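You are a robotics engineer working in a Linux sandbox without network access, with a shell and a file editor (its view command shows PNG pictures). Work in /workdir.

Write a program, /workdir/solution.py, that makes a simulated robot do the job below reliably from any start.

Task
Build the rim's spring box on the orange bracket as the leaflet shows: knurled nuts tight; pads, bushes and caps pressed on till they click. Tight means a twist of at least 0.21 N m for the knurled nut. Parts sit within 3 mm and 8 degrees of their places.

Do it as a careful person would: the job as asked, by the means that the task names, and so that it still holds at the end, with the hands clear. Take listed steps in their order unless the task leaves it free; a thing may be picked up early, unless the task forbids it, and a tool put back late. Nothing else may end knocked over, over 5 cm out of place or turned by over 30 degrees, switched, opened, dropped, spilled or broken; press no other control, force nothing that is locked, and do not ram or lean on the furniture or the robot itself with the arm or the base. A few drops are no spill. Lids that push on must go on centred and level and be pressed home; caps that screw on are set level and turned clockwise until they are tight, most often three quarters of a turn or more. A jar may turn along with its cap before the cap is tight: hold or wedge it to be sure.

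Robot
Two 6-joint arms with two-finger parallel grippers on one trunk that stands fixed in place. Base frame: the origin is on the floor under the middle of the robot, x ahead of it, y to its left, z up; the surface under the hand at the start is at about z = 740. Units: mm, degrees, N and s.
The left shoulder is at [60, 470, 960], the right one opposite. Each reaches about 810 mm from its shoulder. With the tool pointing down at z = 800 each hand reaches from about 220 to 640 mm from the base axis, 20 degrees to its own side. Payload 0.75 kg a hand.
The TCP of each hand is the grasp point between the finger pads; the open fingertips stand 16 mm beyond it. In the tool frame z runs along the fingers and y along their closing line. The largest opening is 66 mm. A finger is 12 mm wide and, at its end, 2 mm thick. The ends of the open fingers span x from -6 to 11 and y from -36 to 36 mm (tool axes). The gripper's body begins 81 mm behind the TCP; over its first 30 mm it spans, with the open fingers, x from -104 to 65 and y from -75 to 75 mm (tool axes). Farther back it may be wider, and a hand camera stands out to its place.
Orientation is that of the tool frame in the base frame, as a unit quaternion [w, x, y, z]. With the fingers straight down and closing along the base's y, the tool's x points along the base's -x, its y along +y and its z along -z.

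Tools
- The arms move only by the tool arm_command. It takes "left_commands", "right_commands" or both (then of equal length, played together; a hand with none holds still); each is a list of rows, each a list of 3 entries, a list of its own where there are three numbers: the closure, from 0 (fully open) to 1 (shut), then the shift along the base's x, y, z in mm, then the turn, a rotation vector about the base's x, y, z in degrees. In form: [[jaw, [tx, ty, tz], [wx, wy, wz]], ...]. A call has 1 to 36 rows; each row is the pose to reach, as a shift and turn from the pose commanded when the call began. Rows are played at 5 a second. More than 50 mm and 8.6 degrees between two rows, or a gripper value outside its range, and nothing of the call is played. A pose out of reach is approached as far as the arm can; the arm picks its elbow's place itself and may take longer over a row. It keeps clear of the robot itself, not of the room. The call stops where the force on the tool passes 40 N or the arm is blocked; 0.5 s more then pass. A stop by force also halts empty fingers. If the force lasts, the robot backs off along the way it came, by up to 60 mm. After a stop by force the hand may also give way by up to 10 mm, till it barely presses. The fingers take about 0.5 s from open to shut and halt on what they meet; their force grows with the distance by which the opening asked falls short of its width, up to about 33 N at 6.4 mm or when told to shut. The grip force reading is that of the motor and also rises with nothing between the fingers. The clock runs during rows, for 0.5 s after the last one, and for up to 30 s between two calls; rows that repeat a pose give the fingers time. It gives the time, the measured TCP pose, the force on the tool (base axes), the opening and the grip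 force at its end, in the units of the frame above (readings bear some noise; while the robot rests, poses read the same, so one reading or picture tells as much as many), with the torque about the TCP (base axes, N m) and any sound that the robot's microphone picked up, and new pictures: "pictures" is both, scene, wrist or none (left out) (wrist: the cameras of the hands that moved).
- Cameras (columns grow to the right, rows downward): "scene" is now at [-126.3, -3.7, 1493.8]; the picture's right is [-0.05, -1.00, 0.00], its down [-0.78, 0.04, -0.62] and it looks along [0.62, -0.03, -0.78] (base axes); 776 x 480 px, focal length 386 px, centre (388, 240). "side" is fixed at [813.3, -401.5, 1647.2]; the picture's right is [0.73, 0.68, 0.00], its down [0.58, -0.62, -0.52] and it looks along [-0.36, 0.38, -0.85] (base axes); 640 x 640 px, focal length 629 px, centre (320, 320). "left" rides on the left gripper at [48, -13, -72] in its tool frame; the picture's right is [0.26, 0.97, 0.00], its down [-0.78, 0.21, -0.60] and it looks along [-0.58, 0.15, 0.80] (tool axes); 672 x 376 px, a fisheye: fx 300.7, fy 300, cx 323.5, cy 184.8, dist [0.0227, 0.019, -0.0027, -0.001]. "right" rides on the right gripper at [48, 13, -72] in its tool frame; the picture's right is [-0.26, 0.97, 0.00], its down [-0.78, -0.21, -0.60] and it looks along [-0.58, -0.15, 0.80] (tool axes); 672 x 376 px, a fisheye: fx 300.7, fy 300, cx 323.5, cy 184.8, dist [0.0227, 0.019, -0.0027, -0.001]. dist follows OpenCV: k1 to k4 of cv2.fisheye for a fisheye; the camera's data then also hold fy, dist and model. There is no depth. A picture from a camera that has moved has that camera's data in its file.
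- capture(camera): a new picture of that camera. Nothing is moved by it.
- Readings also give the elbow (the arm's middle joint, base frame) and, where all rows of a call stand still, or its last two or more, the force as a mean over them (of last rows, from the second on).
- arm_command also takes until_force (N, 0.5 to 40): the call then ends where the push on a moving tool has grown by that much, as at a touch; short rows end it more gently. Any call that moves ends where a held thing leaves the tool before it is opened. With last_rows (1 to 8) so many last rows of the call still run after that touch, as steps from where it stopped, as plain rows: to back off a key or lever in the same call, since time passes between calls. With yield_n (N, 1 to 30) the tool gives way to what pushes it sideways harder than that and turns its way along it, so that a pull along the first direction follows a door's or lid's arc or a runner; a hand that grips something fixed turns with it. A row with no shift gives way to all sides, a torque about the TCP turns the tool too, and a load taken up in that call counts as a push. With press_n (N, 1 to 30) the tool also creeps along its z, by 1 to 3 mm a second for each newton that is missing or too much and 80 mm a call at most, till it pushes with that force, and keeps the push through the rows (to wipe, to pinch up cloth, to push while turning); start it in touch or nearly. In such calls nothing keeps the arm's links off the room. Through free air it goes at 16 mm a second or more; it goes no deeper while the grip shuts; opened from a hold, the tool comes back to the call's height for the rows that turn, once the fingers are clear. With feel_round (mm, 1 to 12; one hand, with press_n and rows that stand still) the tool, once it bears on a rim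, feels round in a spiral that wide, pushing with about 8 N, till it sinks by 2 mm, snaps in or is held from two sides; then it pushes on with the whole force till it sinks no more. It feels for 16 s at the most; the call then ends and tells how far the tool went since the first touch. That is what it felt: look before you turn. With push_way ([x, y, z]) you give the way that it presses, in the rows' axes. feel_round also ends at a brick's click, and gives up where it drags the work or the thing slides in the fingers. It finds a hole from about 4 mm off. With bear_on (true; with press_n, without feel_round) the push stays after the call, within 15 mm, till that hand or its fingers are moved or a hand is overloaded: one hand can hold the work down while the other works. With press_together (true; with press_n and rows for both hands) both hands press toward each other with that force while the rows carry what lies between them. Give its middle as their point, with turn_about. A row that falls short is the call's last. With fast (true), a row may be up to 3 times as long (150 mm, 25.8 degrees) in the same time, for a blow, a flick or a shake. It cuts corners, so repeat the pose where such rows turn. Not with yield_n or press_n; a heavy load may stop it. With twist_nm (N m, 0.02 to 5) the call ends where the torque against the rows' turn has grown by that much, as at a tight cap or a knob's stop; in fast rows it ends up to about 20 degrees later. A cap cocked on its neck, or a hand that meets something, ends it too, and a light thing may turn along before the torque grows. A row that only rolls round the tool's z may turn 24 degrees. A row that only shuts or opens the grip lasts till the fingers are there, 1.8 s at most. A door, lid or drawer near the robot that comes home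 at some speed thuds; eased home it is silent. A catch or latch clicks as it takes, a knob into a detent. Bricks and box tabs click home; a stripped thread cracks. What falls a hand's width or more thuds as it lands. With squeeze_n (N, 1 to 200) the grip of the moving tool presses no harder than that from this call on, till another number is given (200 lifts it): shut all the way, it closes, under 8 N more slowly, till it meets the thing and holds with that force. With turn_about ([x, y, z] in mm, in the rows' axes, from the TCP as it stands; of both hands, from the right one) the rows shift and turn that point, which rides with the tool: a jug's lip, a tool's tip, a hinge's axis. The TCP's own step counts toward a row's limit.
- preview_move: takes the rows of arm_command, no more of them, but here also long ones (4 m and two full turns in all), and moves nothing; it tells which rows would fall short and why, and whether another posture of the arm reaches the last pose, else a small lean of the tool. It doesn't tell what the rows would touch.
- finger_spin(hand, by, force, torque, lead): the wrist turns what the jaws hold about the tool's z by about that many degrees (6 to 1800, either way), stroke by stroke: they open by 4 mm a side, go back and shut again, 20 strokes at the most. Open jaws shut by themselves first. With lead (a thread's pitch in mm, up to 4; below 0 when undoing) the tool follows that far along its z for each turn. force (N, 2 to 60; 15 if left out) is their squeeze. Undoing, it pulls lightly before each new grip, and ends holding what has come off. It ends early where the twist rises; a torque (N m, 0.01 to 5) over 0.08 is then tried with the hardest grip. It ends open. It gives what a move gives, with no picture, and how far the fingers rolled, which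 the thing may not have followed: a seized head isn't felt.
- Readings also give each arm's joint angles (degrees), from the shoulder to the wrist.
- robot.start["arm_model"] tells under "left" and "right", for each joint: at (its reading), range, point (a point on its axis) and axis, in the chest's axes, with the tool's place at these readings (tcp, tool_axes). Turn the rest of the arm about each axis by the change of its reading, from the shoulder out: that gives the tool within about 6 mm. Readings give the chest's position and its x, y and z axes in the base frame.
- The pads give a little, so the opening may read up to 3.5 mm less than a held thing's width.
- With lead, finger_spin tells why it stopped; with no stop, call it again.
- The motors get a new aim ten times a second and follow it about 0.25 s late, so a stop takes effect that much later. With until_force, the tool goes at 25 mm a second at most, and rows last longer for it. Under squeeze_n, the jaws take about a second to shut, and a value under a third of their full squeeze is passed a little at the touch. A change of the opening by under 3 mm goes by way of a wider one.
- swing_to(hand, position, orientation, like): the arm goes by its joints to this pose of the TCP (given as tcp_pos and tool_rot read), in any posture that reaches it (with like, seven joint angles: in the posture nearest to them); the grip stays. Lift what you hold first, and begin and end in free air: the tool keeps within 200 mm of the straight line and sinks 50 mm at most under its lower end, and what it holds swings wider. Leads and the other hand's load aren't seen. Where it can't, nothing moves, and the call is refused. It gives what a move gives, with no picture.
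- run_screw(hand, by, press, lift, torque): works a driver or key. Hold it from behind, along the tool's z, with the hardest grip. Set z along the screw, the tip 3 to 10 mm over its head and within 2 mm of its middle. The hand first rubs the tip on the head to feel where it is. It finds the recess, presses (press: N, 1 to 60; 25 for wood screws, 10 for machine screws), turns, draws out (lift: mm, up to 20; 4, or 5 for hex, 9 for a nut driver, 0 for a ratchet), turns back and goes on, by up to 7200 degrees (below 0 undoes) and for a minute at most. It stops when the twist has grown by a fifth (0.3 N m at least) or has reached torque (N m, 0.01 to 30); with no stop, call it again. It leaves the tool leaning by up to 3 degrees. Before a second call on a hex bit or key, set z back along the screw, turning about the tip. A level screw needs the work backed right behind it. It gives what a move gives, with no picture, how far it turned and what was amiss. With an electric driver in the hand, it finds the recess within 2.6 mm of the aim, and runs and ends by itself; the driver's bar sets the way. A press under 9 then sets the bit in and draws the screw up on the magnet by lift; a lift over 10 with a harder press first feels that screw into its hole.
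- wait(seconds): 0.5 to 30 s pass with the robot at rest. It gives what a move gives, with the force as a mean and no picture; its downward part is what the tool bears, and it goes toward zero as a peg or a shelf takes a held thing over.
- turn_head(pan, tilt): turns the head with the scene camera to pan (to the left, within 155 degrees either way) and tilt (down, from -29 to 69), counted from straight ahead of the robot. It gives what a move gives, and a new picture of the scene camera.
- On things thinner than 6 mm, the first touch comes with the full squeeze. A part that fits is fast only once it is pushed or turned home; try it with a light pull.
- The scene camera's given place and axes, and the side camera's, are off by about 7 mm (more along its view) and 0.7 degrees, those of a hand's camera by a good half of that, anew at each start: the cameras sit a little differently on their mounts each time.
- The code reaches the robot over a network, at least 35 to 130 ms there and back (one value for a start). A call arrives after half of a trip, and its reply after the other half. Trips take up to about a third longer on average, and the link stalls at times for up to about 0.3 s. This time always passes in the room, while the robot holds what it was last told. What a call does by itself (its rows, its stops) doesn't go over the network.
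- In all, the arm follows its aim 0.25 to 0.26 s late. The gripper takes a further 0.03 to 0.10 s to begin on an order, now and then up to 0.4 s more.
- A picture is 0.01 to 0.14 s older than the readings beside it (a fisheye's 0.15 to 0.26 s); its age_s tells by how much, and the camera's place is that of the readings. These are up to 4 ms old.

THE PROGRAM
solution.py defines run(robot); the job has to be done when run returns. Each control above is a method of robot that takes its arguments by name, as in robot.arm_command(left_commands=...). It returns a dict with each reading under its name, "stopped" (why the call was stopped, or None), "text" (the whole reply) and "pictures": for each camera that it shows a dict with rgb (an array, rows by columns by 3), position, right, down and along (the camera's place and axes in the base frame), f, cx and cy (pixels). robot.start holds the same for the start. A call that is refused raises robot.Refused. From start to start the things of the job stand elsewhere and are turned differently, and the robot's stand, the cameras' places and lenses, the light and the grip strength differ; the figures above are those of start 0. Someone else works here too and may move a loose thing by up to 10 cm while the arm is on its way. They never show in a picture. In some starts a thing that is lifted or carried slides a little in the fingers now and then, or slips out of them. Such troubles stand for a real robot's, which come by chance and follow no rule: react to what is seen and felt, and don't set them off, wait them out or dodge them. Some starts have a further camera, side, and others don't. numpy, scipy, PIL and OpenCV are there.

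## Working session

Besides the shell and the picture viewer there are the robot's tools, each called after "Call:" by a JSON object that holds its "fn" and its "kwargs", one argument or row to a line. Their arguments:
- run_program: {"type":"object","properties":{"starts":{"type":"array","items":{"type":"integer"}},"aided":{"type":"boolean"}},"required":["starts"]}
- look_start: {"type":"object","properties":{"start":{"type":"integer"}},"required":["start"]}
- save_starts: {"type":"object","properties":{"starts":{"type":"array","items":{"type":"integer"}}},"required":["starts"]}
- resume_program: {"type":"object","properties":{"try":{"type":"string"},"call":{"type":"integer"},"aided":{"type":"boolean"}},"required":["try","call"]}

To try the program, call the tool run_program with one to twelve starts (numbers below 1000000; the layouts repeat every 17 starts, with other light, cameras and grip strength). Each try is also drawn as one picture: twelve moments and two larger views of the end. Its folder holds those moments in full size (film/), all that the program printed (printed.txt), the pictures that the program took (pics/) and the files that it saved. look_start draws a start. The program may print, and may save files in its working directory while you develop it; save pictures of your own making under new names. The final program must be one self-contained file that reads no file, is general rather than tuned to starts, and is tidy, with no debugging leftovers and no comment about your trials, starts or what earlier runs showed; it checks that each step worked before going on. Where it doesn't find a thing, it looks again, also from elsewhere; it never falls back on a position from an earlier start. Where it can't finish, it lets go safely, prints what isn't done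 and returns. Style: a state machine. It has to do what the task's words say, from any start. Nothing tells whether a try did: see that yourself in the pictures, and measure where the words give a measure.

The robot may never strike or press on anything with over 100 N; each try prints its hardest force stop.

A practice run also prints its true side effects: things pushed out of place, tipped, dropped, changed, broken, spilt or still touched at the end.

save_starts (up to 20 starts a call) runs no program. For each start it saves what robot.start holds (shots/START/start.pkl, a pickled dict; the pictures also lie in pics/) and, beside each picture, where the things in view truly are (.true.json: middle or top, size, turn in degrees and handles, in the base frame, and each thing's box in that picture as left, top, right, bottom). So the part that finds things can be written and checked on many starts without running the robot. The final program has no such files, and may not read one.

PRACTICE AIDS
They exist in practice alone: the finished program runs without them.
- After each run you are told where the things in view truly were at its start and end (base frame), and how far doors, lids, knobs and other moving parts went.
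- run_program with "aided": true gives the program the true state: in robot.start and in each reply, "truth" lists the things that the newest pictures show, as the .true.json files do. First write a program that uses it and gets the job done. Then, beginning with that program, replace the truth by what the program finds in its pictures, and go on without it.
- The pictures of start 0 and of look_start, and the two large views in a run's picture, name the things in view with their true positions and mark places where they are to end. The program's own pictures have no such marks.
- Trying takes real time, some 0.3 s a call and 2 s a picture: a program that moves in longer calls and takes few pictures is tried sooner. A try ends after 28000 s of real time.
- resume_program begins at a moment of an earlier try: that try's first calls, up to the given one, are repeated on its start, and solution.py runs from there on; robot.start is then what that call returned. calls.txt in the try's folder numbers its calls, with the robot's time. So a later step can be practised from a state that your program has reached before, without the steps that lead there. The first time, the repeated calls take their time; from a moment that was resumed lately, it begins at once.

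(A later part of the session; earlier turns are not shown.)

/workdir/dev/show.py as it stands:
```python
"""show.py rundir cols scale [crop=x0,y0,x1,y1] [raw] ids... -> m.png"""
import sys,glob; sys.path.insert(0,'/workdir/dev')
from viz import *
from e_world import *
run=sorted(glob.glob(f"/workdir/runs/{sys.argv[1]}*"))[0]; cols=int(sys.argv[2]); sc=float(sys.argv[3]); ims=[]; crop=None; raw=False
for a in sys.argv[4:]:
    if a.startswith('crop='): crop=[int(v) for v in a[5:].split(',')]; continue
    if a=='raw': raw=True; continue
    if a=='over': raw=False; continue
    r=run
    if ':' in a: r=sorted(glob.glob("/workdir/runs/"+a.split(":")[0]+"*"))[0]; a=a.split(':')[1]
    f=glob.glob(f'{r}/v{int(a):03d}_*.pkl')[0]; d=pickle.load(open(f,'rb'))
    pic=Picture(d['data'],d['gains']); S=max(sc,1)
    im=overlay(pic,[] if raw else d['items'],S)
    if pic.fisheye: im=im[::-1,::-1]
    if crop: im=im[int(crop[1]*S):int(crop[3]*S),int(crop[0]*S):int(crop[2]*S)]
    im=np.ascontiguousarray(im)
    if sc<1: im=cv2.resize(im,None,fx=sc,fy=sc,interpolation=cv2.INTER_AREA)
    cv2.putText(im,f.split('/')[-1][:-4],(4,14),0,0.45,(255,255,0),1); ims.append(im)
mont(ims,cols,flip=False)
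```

```bash
cd /workdir; python3 dev/show.py 045_start2 2 1 raw 85 86 88 93; cat src/c_kit.py | sed -n 1,200p
```

```text
from b_vision import *  #dev

# ----------------------------------------------------------------------------
# The robot's shape
# ----------------------------------------------------------------------------

TABLE_Z = 740.0
SHOULDERS = {'left': np.array([60.0, 470.0, 960.0]), 'right': np.array([60.0, -470.0, 960.0])}
ARM_LENGTH = 606.0
HAND_LENGTH = 199.7
FULL_OPENING = 66.0
TIP = np.array([4.3, 0.0, 16.0])
TIP_ON_AXIS = np.array([0.0, 0.0, 16.0])
TIP_CORNER = np.array([-0.7, 0.0, 16.0])
ROOM = [box('table', (170, 1200), (-900, 900), (TABLE_Z - 50, TABLE_Z)),
        box('table', (-200, 192), (-700, 700), (TABLE_Z, TABLE_Z + 84))]
HAND_BULK = box('finger', (-120, 90), (-100, 100), (-300, 40))


def finger_corners(gap):
    """Corners of each finger's wedge and of its root, in the tool's frame."""
    wedge = ([(x, out, 16) for x in (-0.7, 9.3) for out in (0, 1.7)]
             + [(x, out, -32) for x in (-18, 18.8) for out in (0, 18)])
    root = [(x, out, z) for x in (-20, 20) for out, z in ((0, -32), (26, -32), (38, -44), (38, -70), (0, -70))]
    return [np.array([(x, side * (gap / 2 + 0.1 + 0.1 * (16 - z) + out), z) for x, out, z in piece])
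            for piece in (wedge, root) for side in (1, -1)]


def fingers(gap):
    """The two wedges, then the two roots."""
    return [Hull('finger', corners) for corners in finger_corners(gap)]


@lru_cache
def gripper_points(side, gap):
    """Points all over the gripper, to check what it would touch."""
    def lattice(*spans):
        axes = [np.linspace(a, b, 2 + int((b - a) / 9)) for a, b in spans]
        return np.stack(np.meshgrid(*axes), -1).reshape(-1, 3)

    lens = -14 if side == 'left' else 14
    points = [lattice((-30, 30), (-75, 75), (-81, -81)), lattice((-104, -30), (-23, 23), (-81, -81)),
              lattice((38, 66), (lens - 13, lens + 13), (-80, -67))]
    for corners in finger_corners(gap):
        first, second = np.triu_indices(len(corners), 1)
        points += [corners] + [corners[first] * t + corners[second] * (1 - t) for t in (0.25, 0.5, 0.75)]
    return np.vstack(points)


def pointing(roll, lean=0.0):
    """Tool axes: fingers down, leaning the way that the camera looks, then turned about the vertical."""
    return rot(z=roll) @ rot(y=180 - lean)


def tool_at(place, R, point=TIP):
    """The tool's pose that has one of its points, by default the middle of the fingertips, at a place."""
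    return frame(np.asarray(place, float) - R @ point, R)


def stretch(side, T):
    """Distance from the shoulder to the wrist."""
    return length(T[:3, 3] - HAND_LENGTH * T[:3, 2] - SHOULDERS[side])


def outward(side, point):
    """Heading from the shoulder to a point."""
    away = np.asarray(point)[:2] - SHOULDERS[side][:2]
    return np.degrees(np.arctan2(away[1], away[0]))


# ----------------------------------------------------------------------------
# The kit's shapes. Each thing's frame has x away from the robot, y to the left and z up,
# with its origin under its middle; the rocker shares the bracket's x and y.
# ----------------------------------------------------------------------------

STUD_TOP = 108.0
STUDS = [(22.0, 28.0), (22.0, -28.0)]
PEGS = [(58.0, 30.0), (58.0, -30.0)]
CORNER_HOLES = [(45.0, 74.0), (45.0, -74.0)]
HINGE = np.array([-50.0, 0.0, 31.6])
ROCKER_SEAT = 20.0
CUP_RIM = 5.5
FIN = np.array([-14.7, 0.0, 12.0])
TO_LEFT, TO_RIGHT = rot(x=-90), rot(x=90)
LABEL = box('white', (-63.5, -37), (-89, -57), (0, 4))


def bracket_solids():
    solids = [box('orange', (-78, 78), (-92, 92), (0, 4)), box('orange', (-53.2, -47.2), (-50, 50), (4, 20))]
    for side, way in ((1, TO_LEFT), (-1, TO_RIGHT)):
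        solids += [box('orange', (-70, -30.2), (50 * side, 54 * side), (4, 47.2)),
                   Hole('orange', 5.7, 54, frame(HINGE, way)), Hole('orange', 5.7, -50, frame(HINGE, way))]
    solids += [Hole('orange', 7.1, 4, frame((x, y, 0))) for x, y in CORNER_HOLES]
    solids += [Round('steel', 4.8, 6, STUD_TOP - 0.8, frame((x, y, 0))) for x, y in STUDS]
    return solids + [Round('steel', 3.4, 4, 11.6, frame((x, y, 0))) for x, y in PEGS]


def rocker_solids():
    axis = HINGE - ROCKER_SEAT * UP
    return ([box('orange', (-59.5, 70), (-48, 48), (0, 4)), box('orange', (-16.7, -12.7), (-30, 30), (4, 28)),
             Round('orange', 9, -48, 48, frame(axis, TO_LEFT))]
            + [Hole('orange', 6, 48, frame(axis, way)) for way in (TO_LEFT, TO_RIGHT)]
            + [Hole('orange', 5.8, 4, frame((x, y, 0))) for x, y in STUDS])


SITE_SHAPES = {
    'bracket': bracket_solids(),
    'rocker': [],
    'table': [],
    'right tray': [box('wood', (-76.7, 76.7), (-104, 104), (0, 12)), box('wood', (-5, 4), (2, 99), (12, 20))],
    'left tray': [box('wood', (-51.7, 51.7), (-104, 104), (0, 12))],
    'rack': [box('wood', (-20, 20), (-86, 146), (0, 12)), box('wood', (-12, 12), (113, 127), (12, 24.5))]
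            + [box('wood', (-13, 13), (y - 4, y + 4), (12, 27)) for y in (-29.5, 40.3)],
}


class Kind:
    """A sort of part: its shape, its places on a tray, and the ways to hold it.

    Round parts lie along their own z. A hold is the tool's pose in the part's frame, and comes
    with a cost; width is what the fingers close on. A twin looks the same from both ends, and
    face is what shows of a part that sits on a stud.
    """

    def __init__(self, solids, width, holds, tray, slots, twin=False, face=None):
        self.solids, self.width, self.holds = solids, width, holds
        self.tray, self.slots, self.twin, self.face = tray, slots, twin, face or solids
        self.paint = solids[0].paint
        self.is_round = isinstance(solids[0], Round)
        self.turns = np.array([frame(R=rot(z=turn)) for turn in range(0, 360 if self.is_round else 1, 6)])
        corners = corners_of(solids)
        self.radius, self.height = np.linalg.norm(corners[:, :2], axis=1).max(), corners[:, 2].max()

    def rests(self, step):
        """The ways that it can come to rest over the origin of a level face: standing, then lying."""
        long, flat = self.height > 6 * self.radius, self.height < self.radius / 2
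        standing = [frame(), frame(self.height * UP, rot(x=180))][:0 if long else 1 if self.twin else 2]
        lying = frame((0, 0, self.radius - 2 * long), rot(y=90 + 1.8 * long)) @ frame(-self.height / 2 * UP)
        turns = range(90, 270 if self.twin else 450, step)
        return standing + [frame(R=rot(z=turn)) @ lying for turn in turns if not flat]

    def tumbling_holds(self):
        """Holds round its middle from every side, 15 degrees apart."""
        return [tool_at(self.height / 2 * UP, pointing(0, lean), TIP - 3.5 * UP) for lean in range(0, 360, 15)]


def from_above(height, cost=0.0):
    """Holds of a standing part, with the fingertips so high over its lower end."""
    return [(tool_at((0, 0, height), pointing(0, lean)), cost + 0.1 * lean) for lean in range(0, 41, 5)]


def upright(x, ys, z=12.0):
    return [frame((x, y, z)) for y in ys]


def chamfered(paint, radius, height, drop):
    """A cylinder whose top edge is cut off."""
    return [Round(paint, radius, 0, height - drop), Round(paint, radius - 2, height - 0.1, height)]


def bore(paint, radius):
    """The mouth of a hole in a part's lower end."""
    return Hole(paint, radius, 0, frame(R=rot(x=180)))


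FIN_HOLDS = [(tool_at(FIN, rot(y=-cant) @ pointing(-90), TIP_ON_AXIS), 1.8 * cant)
             for cant in range(0, 31, 2)]
PIN_SHANK_HOLDS = [(tool_at((5, 0, 60), rot(y=90 - lean)), 0.1 * lean) for lean in (0, 10, 20)]
CAP_END_HOLDS = [(tool_at((0, -1, 8.5), rot(x=90 + askew)), 0.6 * abs(askew))
                 for askew in (0, 6, -6, 12, -12, 18, -18, 24, -24)]
CAP_SIDE_HOLDS = [(tool_at((-4, 0, 11), rot(y=-90 - 28)), 0)]

KINDS = {
    'bush': Kind([Round('white', 6.8, 0, 4), Round('white', 12, 4, 14, bevel=1.0),
                  Hole('white', 4.8, 14), bore('white', 4.8)],
                 24, from_above(8), 'left tray', upright(-26, (-75, -25))),
    'pad': Kind(chamfered('black', 11, 16, 3) + [bore('black', 3.8)],
                22, from_above(8), 'left tray', upright(-26, (25, 75))),
    'rocker': Kind(rocker_solids(), 4, FIN_HOLDS, 'rocker', [frame()]),
    'pin': Kind([Round('steel', 9, 0, 10.5, bevel=0.8), Round('steel', 5, 10.5, 135.5, bevel=1.2)],
                10, PIN_SHANK_HOLDS, 'rack', [frame((0, -68, 30), TO_LEFT)]),
    'pin cap': Kind(chamfered('blue', 9, 17, 2) + [bore('blue', 5.4)],
                    18, CAP_SIDE_HOLDS, 'rack', [frame((0, 111.5, 30), TO_LEFT)]),
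    'cup': Kind([Round('black', 16, 0, 9.7, mouth=14), Hole('black', 14.2, 9.7),
                 Hole('black', 6, 2.5), bore('black', 6)],
                32, from_above(3), 'left tray', upright(26, (-25, 25))),
    'spring': Kind([Round('black', 12.4, 0, 41.5)],
                   25, from_above(20), 'right tray', upright(53.3, (75, 25)), twin=True),
    'keeper': Kind([Round('brass', 8, 0, 5), Round('brass', 13.5, 5, 13, bevel=2.0),
                    Hole('brass', 5.3, 13), bore('brass', 5.3)],
                   28, from_above(5), 'right tray', upright(53.3, (-25, -75)),
                   face=[Round('olive', 13.8, 11, 13, bevel=1.0), Hole('olive', 5.3, 13)]),
    'washer': Kind([Round('steel', 11.8, 0, 2), Hole('steel', 5.3, 2)],
                   24, from_above(-2.5) + from_above(0.5, 45)[:4], 'right tray', upright(-0.5, (75, 25), 20.0), twin=True),
    'nut': Kind([Round('steel', 13.8, 0, 12, bevel=0.6), Hole('steel', 5.2, 12), bore('steel', 5.2)],
                28, from_above(4), 'right tray', upright(-0.5, (-25, -75)), twin=True,
                face=[Round('steel', 13.6, 10.5, 12), Hole('steel', 5.2, 12)]),
    'thread cap': Kind(chamfered('red', 8, 15, 2) + [bore('red', 5.0)],
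                       16, from_above(5), 'right tray', upright(-52.3, (25, -25))),
}
```

View /workdir/m.png

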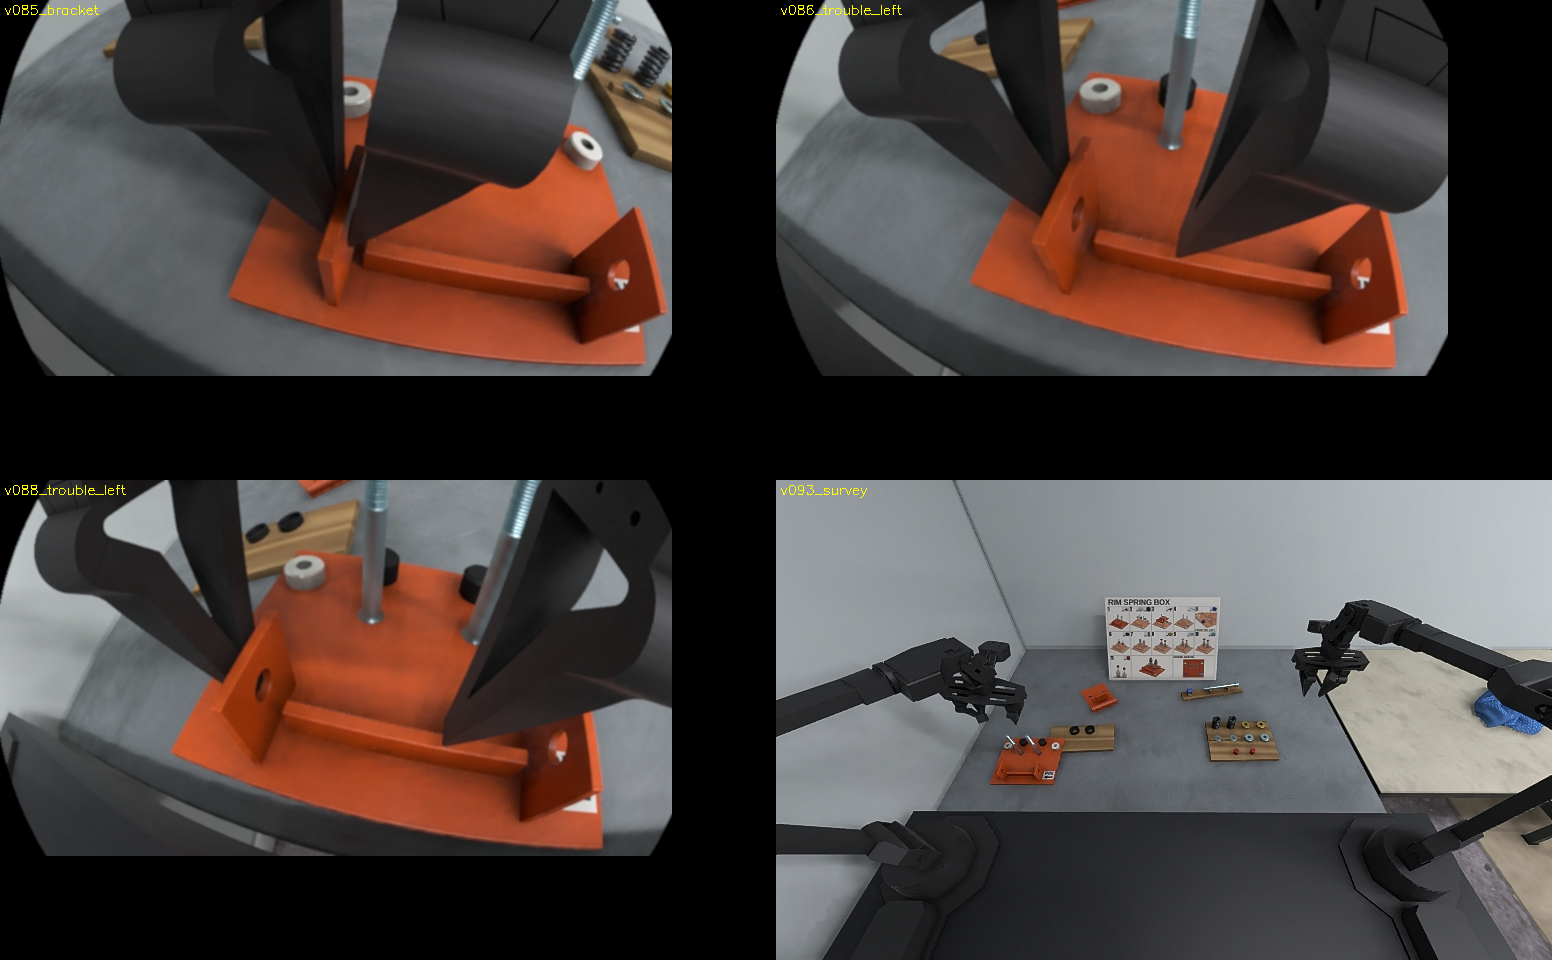

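```bash
cd /workdir; W=170 ./L 045_start14 "FETCH rocker" "part \[|play|settle" | sed -n '1,75p'
```

```text
186 ==== FETCH rocker
188 sight rocker [0.6 -3.5 -0.9 -0.2 0.9 0.1] share 1.0 206 v095_rocker
188 hold rocker tool [7.9 -7.9 -89.8] 32.0
190 sight rocker [1.1 1.2 0.9 0.3 -0.1 0.3] share 0.99 179 v096_rocker
192 sight rocker [0.1 -0. -0.5 -0. -0. -0.1] share 0.99 140 v097_rocker
195 gap 5.6 25.0
195 off [-0.8 -0.1 -0.3]
196 tow [657.7 275.1] [2.3 8.9 0.2 0.5 -0.1 0.1] [-0.2 -0. 0.1 -0.1 -0. -0.2] [12.3, -6.5, -4.2]
197 tow [652.5 304.6] [2. 4.8 -0.6 0.1 0. 0.3] [-0.4 0.1 -0.1 -0.1 0.1 -0.2] [-10.3, 0.5, 2.3]
198 tow [647.2 334.1] [1.8 2.6 -0.7 -0. -0. 0.] [-0.5 0.2 -0.3 -0.1 0.1 -0.3] [11.0, -4.3, -3.0]
199 tow [642. 363.7] [1. 0.8 -0.9 -0.1 -0.2 0.7] [-0.5 0.2 -0.3 -0.1 0.1 -0.1] [7.7, -2.2, -6.0]
200 tow [636.8 393.2] [-0.9 1.5 -0.7 -0.2 0.1 0.2] [-0.6 0.2 -0.2 -0.1 0. -0.2] [12.6, -4.1, -2.1]
201 tow [631.6 422.8] [1.3 3.1 -0.7 -0.2 0.3 0.5] [-0.7 0.3 -0.5 -0. 0.2 -0.2] [11.8, -3.3, -1.5]
202 tow [626.4 452.3] [0.8 -4.4 -1.2 -0.1 -0.2 -0.4] [-0.6 0.4 -0.5 -0. 0.2 -0.2] [1.5, -0.5, -4.8]
203 tow [610.2 452.7] [0.8 -6.8 -1. -0.2 -0.1 -0.6] [-0.4 0.5 -0.6 0. 0.1 -0.2] [11.3, 0.2, -3.2]
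204 tow [594. 453.1] [0.1 -5.9 -0.9 -0.2 -0. -0.5] [-0.2 0.5 -0.6 0.1 0.1 -0.2] [11.6, 0.4, -4.1]
207 in hand rocker [-0.5 0.1 0.2 -0.4 -1.3 0.] 0.95
207 ==== FIT rocker
207 place [0.7 1.4 -90.] 21.0
209 sight bracket [-2.9 1.8 -7.6 0.6 0.7 0.] share 0.88 112 v099_bracket
209 in hand rocker [-1. 0.1 6.9 0.2 3.2 -0.2] 0.93
209 bearing [310.1 -7.1 731.] 1.8543239050793674 [-2.8 -1.1 3.6]
211 sight bracket [9.4 3.9 6.2 0.7 -1.4 -0.4] share 0.74 127 v102_bracket
211 in hand rocker [0.1 -0.1 0. 0. 0.1 0.1] 0.86
211 bearing [315.3 -4.8 734.6] 1.428952050189363 [-3.5 0.3 3.6]
215 in hand rocker [-0.1 0. 0.1 0. 0. -0.] 0.91
215 line up 0.9 10.2 [0.3 -0.6 0.1]
218 in hand rocker [-0. 0. 0. -0. 0. -0.] 0.93
218 line up 0.5 6.6 [0.2 -0.4 -0.]
219 dip [1.3 -0.9 92.5] [-1.0, 1.4, 4.1]
220 push 5 7.1 [-0.5 -0.7 89.7] [0.7 -0.3 -0.2] [-6.0, 7.9, 7.1]
220 MISSED at [-0.5 -0.7 89.7]
221 SAID the left tool went since the first touch: [-2.2, 0.3, -2.0] | stopped in row 3 (left hand): it sank and bears again, or is held from two sides; the commanded pos
221 felt [-3. -0.1 87.7]
222 in hand rocker [-0.6 -0.4 0.2 -1.5 -0.2 0.1] 0.39
224 feed 102.0 [-1.3 2.7 93.8] [1. 0.3 0.1] [2.9, -6.1, -7.4]
227 in hand rocker [0.1 0.2 -0.1 1.1 -0.1 0.] 0.85
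227 line up 0.8 4.8 [0.4 0.9 0.]
229 in hand rocker [0.1 0. -0.1 -0. -0.1 0.1] 0.88
229 line up 0.7 5.0 [0.1 1.1 -0.1]
230 dip [0.8 -0.6 92.] [-2.6, 3.7, 6.9]
231 push 5 6.3 [-2.5 -0.6 87.2] [0.9 1.4 -0.1] [-5.5, 10.0, 6.3]
231 MISSED at [-2.5 -0.6 87.2]
232 SAID the left tool went since the first touch: [-2.9, 0.0, -2.8] | stopped in row 3 (left hand): it sank and bears again, or is held from two sides; the commanded pos
232 felt [-5.6 0.1 84.5]
233 in hand rocker [-0.3 -0.3 0.1 -0.4 0. 0.5] 0.38
233 ==== FIX rocker
234 SAID stopped in row 8 (left hand): the held thing left the tool; the commanded pose is now the measured one
234 TROUBLE the left arm was stopped in row 8 (left hand): the held thing left the tool; the commanded pose is now the measured one
234 ==== RECOVER rocker
234 CKPT trouble234 call 234
239 ==== SEARCH rocker
241 sight failed bracket 0.44761904761904764 282 v113_lost_bracket
241 TROUBLE the bracket is not where it was
241 ==== RECOVER rocker
241 CKPT trouble241 call 241
246 ==== SEARCH rocker
248 sight failed bracket 0.4603174603174603 290 v115_lost_bracket
248 TROUBLE the bracket is not where it was
248 ==== RECOVER rocker
248 CKPT trouble248 call 248
253 ==== SEARCH rocker
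255 sight failed bracket 0.4651898734177215 294 v117_lost_bracket
255 TROUBLE the bracket is not where it was
255 ==== RECOVER rocker
255 CKPT trouble255 call 255
260 ==== SEARCH rocker
262 sight failed bracket 0.4603174603174603 290 v119_lost_bracket
262 TROUBLE the bracket is not where it was
262 ==== RECOVER rocker
262 CKPT trouble262 call 262
267 ==== SEARCH rocker
269 sight failed bracket 0.46275752773375595 292 v121_lost_bracket
269 TROUBLE the bracket is not where it was
269 ==== RECOVER rocker
```

```bash
cd /workdir; W=200 ./L 045_start1 "#56[0-9]" "part \[|settle|sight" | grep -B6 -A22 "left the tool" | grep -v "^--" | sed -n '1,75p'
```

```text
568 play 7 cmd [22.1 46.6 74.2 -1.5 58.4 3.1] q [21.9 45.5 75.4 -0.7 58.1 2.3] sag [0.3 -0. -1.4 -0.9 0.1 0.9] 513 [0.2, -1.0, 1.7]
569 play 5 cmd [22.1 46.6 74.2 -1.5 58.4 3.1] q [21.8 45.5 75.4 -0.4 58.2 2.1] sag [0.3 0.1 -1.6 -0.7 0.4 0.8] 513 [-2.7, -0.6, 4.8]
569 gap 26.7 33.2
569 off [0.2 -0.1 0.]
570 off [0.1 -0. 0.1]
570 in hand keeper [0. 0.1 0.1 0. 0. 0.] 0.44
571 SAID stopped in row 9 (right hand): the held thing left the tool; the commanded pose is now the measured one
571 play 9 cmd [22.1 41.7 72.6 -1.5 62.4 2.7] q [21.9 42.5 74.2 -0.5 61.8 2.] sag [0.3 0.1 -1.6 -0.7 0.4 0.8] 517 [2.8, 1.6, -0.1]
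571 TROUBLE the right arm was stopped in row 9 (right hand): the held thing left the tool; the commanded pose is now the measured one
571 ==== RECOVER keeper
571 CKPT trouble571 call 571
572 play 3 cmd [22.6 -6.9 105.9 -0.4 80.6 22.6] q [22.1 -8.1 107.3 -0.1 79.7 22.2] sag [0.4 1.2 -1.4 -0.3 0.9 0.4] 405 [-0.5, 0.3, 0.3]
574 play 3 cmd [22.2 42.6 72.6 -1.2 62.2 2.8] q [21.9 42.5 74.2 -0.5 61.8 2.] sag [0.3 0.1 -1.6 -0.7 0.4 0.8] 517 [2.4, 0.6, 1.0]
575 play 3 cmd [22.2 42.6 72.6 -1.2 62.2 2.8] q [21.8 42.3 74.4 -0.5 61.9 2.] sag [0.3 0.1 -1.6 -0.7 0.4 0.8] 516 [-5.0, -1.8, -0.6]
576 play 8 cmd [22.2 38.1 70.4 -0.9 67.8 2.6] q [21.9 39. 72.5 -0.5 67.3 2.1] sag [0.3 0.1 -1.6 -0.7 0.4 0.8] 521 [2.1, -0.1, -4.6]
576 ==== SEARCH keeper
577 play 19 cmd [19.7 0.3 98.9 -0.4 79.2 20.1] q [19.4 1. 99.2 0.1 79.4 19.] sag [0.3 -0. -1.6 -0.6 0.3 0.6] 436 [4.8, 2.3, 0.9]
579 survey bracket [319.7 -6.9] 1.8 0.6 0.78
579 survey right tray [508.1 -199.4] -3.2 0.72 0.94
579 survey left tray [470.5 280.8] -15.7 0.89 0.97
579 survey rack [683.2 -275.] -22.3 0.79 0.96
579 HUNT keeper [543.1 -278. 0.] [(0.26, [562.0, -276.0, 12.0])] v285_head
580 play 19 cmd [22.2 37. 71.7 -0.9 71.7 0.9] q [21.7 36.1 73.1 -0.4 71.5 0.4] sag [0.4 0.3 -0.8 -0.7 -0.4 1.1] 520 [0.9, 0.3, 3.1]
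581 LOOK FOR keeper [562.3 -276.5 12.] 125 [(np.float64(0.92), 'right tray', [559.0, -275.0, 18.0], [-0.0, -0.0, 1.0])] TRUE [323.0,17.0,815.0] [539.0,-280.0,758.0] v287_hunt
582 play 10 cmd [22.3 37.5 80.4 -0.1 61.8 0.5] q [21.9 36.6 81.9 0.5 61.2 -0.1] sag [0.4 -0. -1.9 -0.3 0.4 0.6] 494 [0.9, 0.1, 1.5]
583 LOOK FOR keeper [558.7 -275.3 18.3] 63.25 [(np.float64(0.71), 'right tray', [559.0, -275.0, 18.0], [0.0, -0.0, 1.0])] TRUE [323.0,17.0,815.0] [539.0,-280.0,758.0] v289_hunt
583 ==== NEXT keeper
583 CKPT 12 call 583
583 ==== FETCH keeper
583 hold keeper tool [0. 0. 24.] 1.0
584 play 11 cmd [22.5 43. 71.5 -1.6 65. 3.4] q [22. 42.2 72.7 -0.8 65. 2.8] sag [0.4 -0.1 -1.9 -0.8 0.9 0.6] 521 [1.7, 1.1, 2.0]
669 off [0.3 -0.4 -0.9]
670 off [0.2 -0.5 -0.7]
670 in hand nut [-0.3 0. -0. -0. 0.1 0.] 0.8
671 play 9 cmd [30.5 37.5 80.5 -1.1 57.8 -24.2] q [30.2 38.7 82. -0.6 57.9 -25.] sag [0.4 -0.2 -1.7 -0.7 -0.1 0.9] 494 [1.0, -0.4, -4.3]
671 ==== FIT nut
671 place [0. -0.1 60.] 1.0
672 SAID stopped in row 12 (right hand): the held thing left the tool; the commanded pose is now the measured one
672 play 19 cmd [62.5 46. 50.7 -0.9 82. 2.9] q [44.3 33.1 74.9 -0.4 71.5 -12.2] sag [0.4 -0.3 -1. -0.6 -0.4 0.9] 515 [7.5, 5.4, -0.7]
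672 TROUBLE the right arm was stopped in row 12 (right hand): the held thing left the tool; the commanded pose is now the measured one
672 ==== RECOVER nut
672 CKPT trouble672 call 672
673 play 3 cmd [22.6 -6.8 105.8 -0.4 80.5 22.6] q [22.1 -8. 107.2 -0.1 79.6 22.2] sag [0.4 1.2 -1.4 -0.3 0.9 0.4] 405 [-1.3, -0.1, 0.0]
675 play 3 cmd [44.6 32.8 74. -1.1 71. -11.4] q [44.2 33. 75. -0.4 71.4 -12.3] sag [0.4 -0.3 -1. -0.6 -0.4 0.9] 514 [5.4, 5.1, -0.4]
676 play 3 cmd [44.6 32.8 74. -1.1 71. -11.4] q [44.2 32.9 75.2 -0.5 71.3 -12.3] sag [0.4 -0.3 -1. -0.6 -0.4 0.9] 514 [5.7, 5.5, -0.2]
677 play 8 cmd [44.6 29.5 69.5 -1.1 77.5 -11.6] q [44.2 30.1 70.8 -0.5 77.7 -12.3] sag [0.4 -0.3 -1. -0.6 -0.4 0.9] 526 [1.0, 1.0, -3.2]
677 ==== SEARCH nut
678 play 13 cmd [62.3 39.2 60.7 -0.4 79.8 0.9] q [62.3 37.8 62.9 0. 79.6 -0.] sag [0.4 0.3 -0.8 -0.6 -0.5 0.9] 545 [-4.3, -6.9, -0.7]
679 INSPECT nut [-0.3 0.1 -6. 0.1 -0.1 -0.] 0.59 0.7 TRUE [633.0,-835.0,6.0]T180
679 ==== SECURE nut
680 play 8 cmd [62.3 36. 55.2 -0.4 86.6 0.9] q [62.3 36.4 57.3 -0.1 86.4 0.6] sag [-0. 0.4 -1.7 -0.7 -0. 0.8] 557 [0.7, 1.7, -3.3]
681 play 17 cmd [62.2 27.5 78.9 -0.4 71.9 63.2] q [62.3 27.6 79.9 -0.9 72.4 63.1] sag [-0. 0.5 -1.5 -0.7 -0.1 0.8] 500 [3.6, 6.5, -0.4]
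682 roll -153 q [62. 27.5 79.6 0.2 73.1 -90.3] [0.15, -0.05, 0.02] [-2.1, -2.6, -2.0] 44.3
683 roll 160 q [62.4 27.4 80. -1. 72.3 69.8] [-0.09, 0.06, -0.01] [2.8, 4.5, -0.4] 44.3
684 roll 20 q [62.3 27.4 80. -1. 72.2 90.] [0.09, -0.04, 0.04] [0.5, 2.6, -2.6] 44.3
684 true up [-1.1 -0.9] [-0.29, -0.53] [0.2 0.6 -1.2 -0.3 -0.7 0.4]
685 roll 0 q [62.4 27.4 80. -1.1 72.2 90.] [0.06, 0.0, 0.01] [1.8, 4.5, -1.2] 44.3
686 roll -160 q [62.4 27.4 79.8 -1. 72.9 -70.] [0.14, -0.07, 0.01] [-0.7, -1.8, -2.6] 44.3
687 roll -20 q [62.4 27.4 79.8 -1. 72.9 -90.3] [-0.14, 0.06, -0.03] [0.4, 2.9, -0.6] 44.3
687 true up [0.1 0.6] [-0.22, -0.03] [0.2 0.7 -1.4 -0.3 -0.4 0.4]
688 roll 0 q [62.4 27.3 79.9 -1. 72.7 -90.3] [-0.18, 0.03, 0.0] [0.8, 1.5, -0.1] 44.3
689 roll 160 q [62.4 27.3 79.8 -1. 72.9 69.2] [0.08, -0.01, -0.01] [0.4, -0.2, -1.6] 44.3
```

```bash
cd /workdir; ls runs/045_start14 | grep -E "^v(09[89]|1[01])" | tr '\n' ' '; python3 dev/show.py 045_start14 3 0.8 raw 99 102 105 107 108 110 111 112 113; ls runs/045_start14/film
```

```text
v098_part.pkl v099_bracket.pkl v100_part.pkl v101_part.pkl v102_bracket.pkl v103_part.pkl v104_part.pkl v105_part.pkl v106_part.pkl v107_part.pkl v108_part.pkl v109_part.pkl v110_part.pkl v111_part.pkl v112_trouble_left.pkl v113_lost_bracket.pkl v114_trouble_left.pkl v115_lost_bracket.pkl v116_trouble_left.pkl v117_lost_bracket.pkl v118_trouble_left.pkl v119_lost_bracket.pkl 00_0s.png
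01_46s.png
02_77s.png
03_119s.png
04_191s.png
05_275s.png
06_347s.png
07_454s.png
08_513s.png
09_573s.png
10_617s.png
11_641s.png
```

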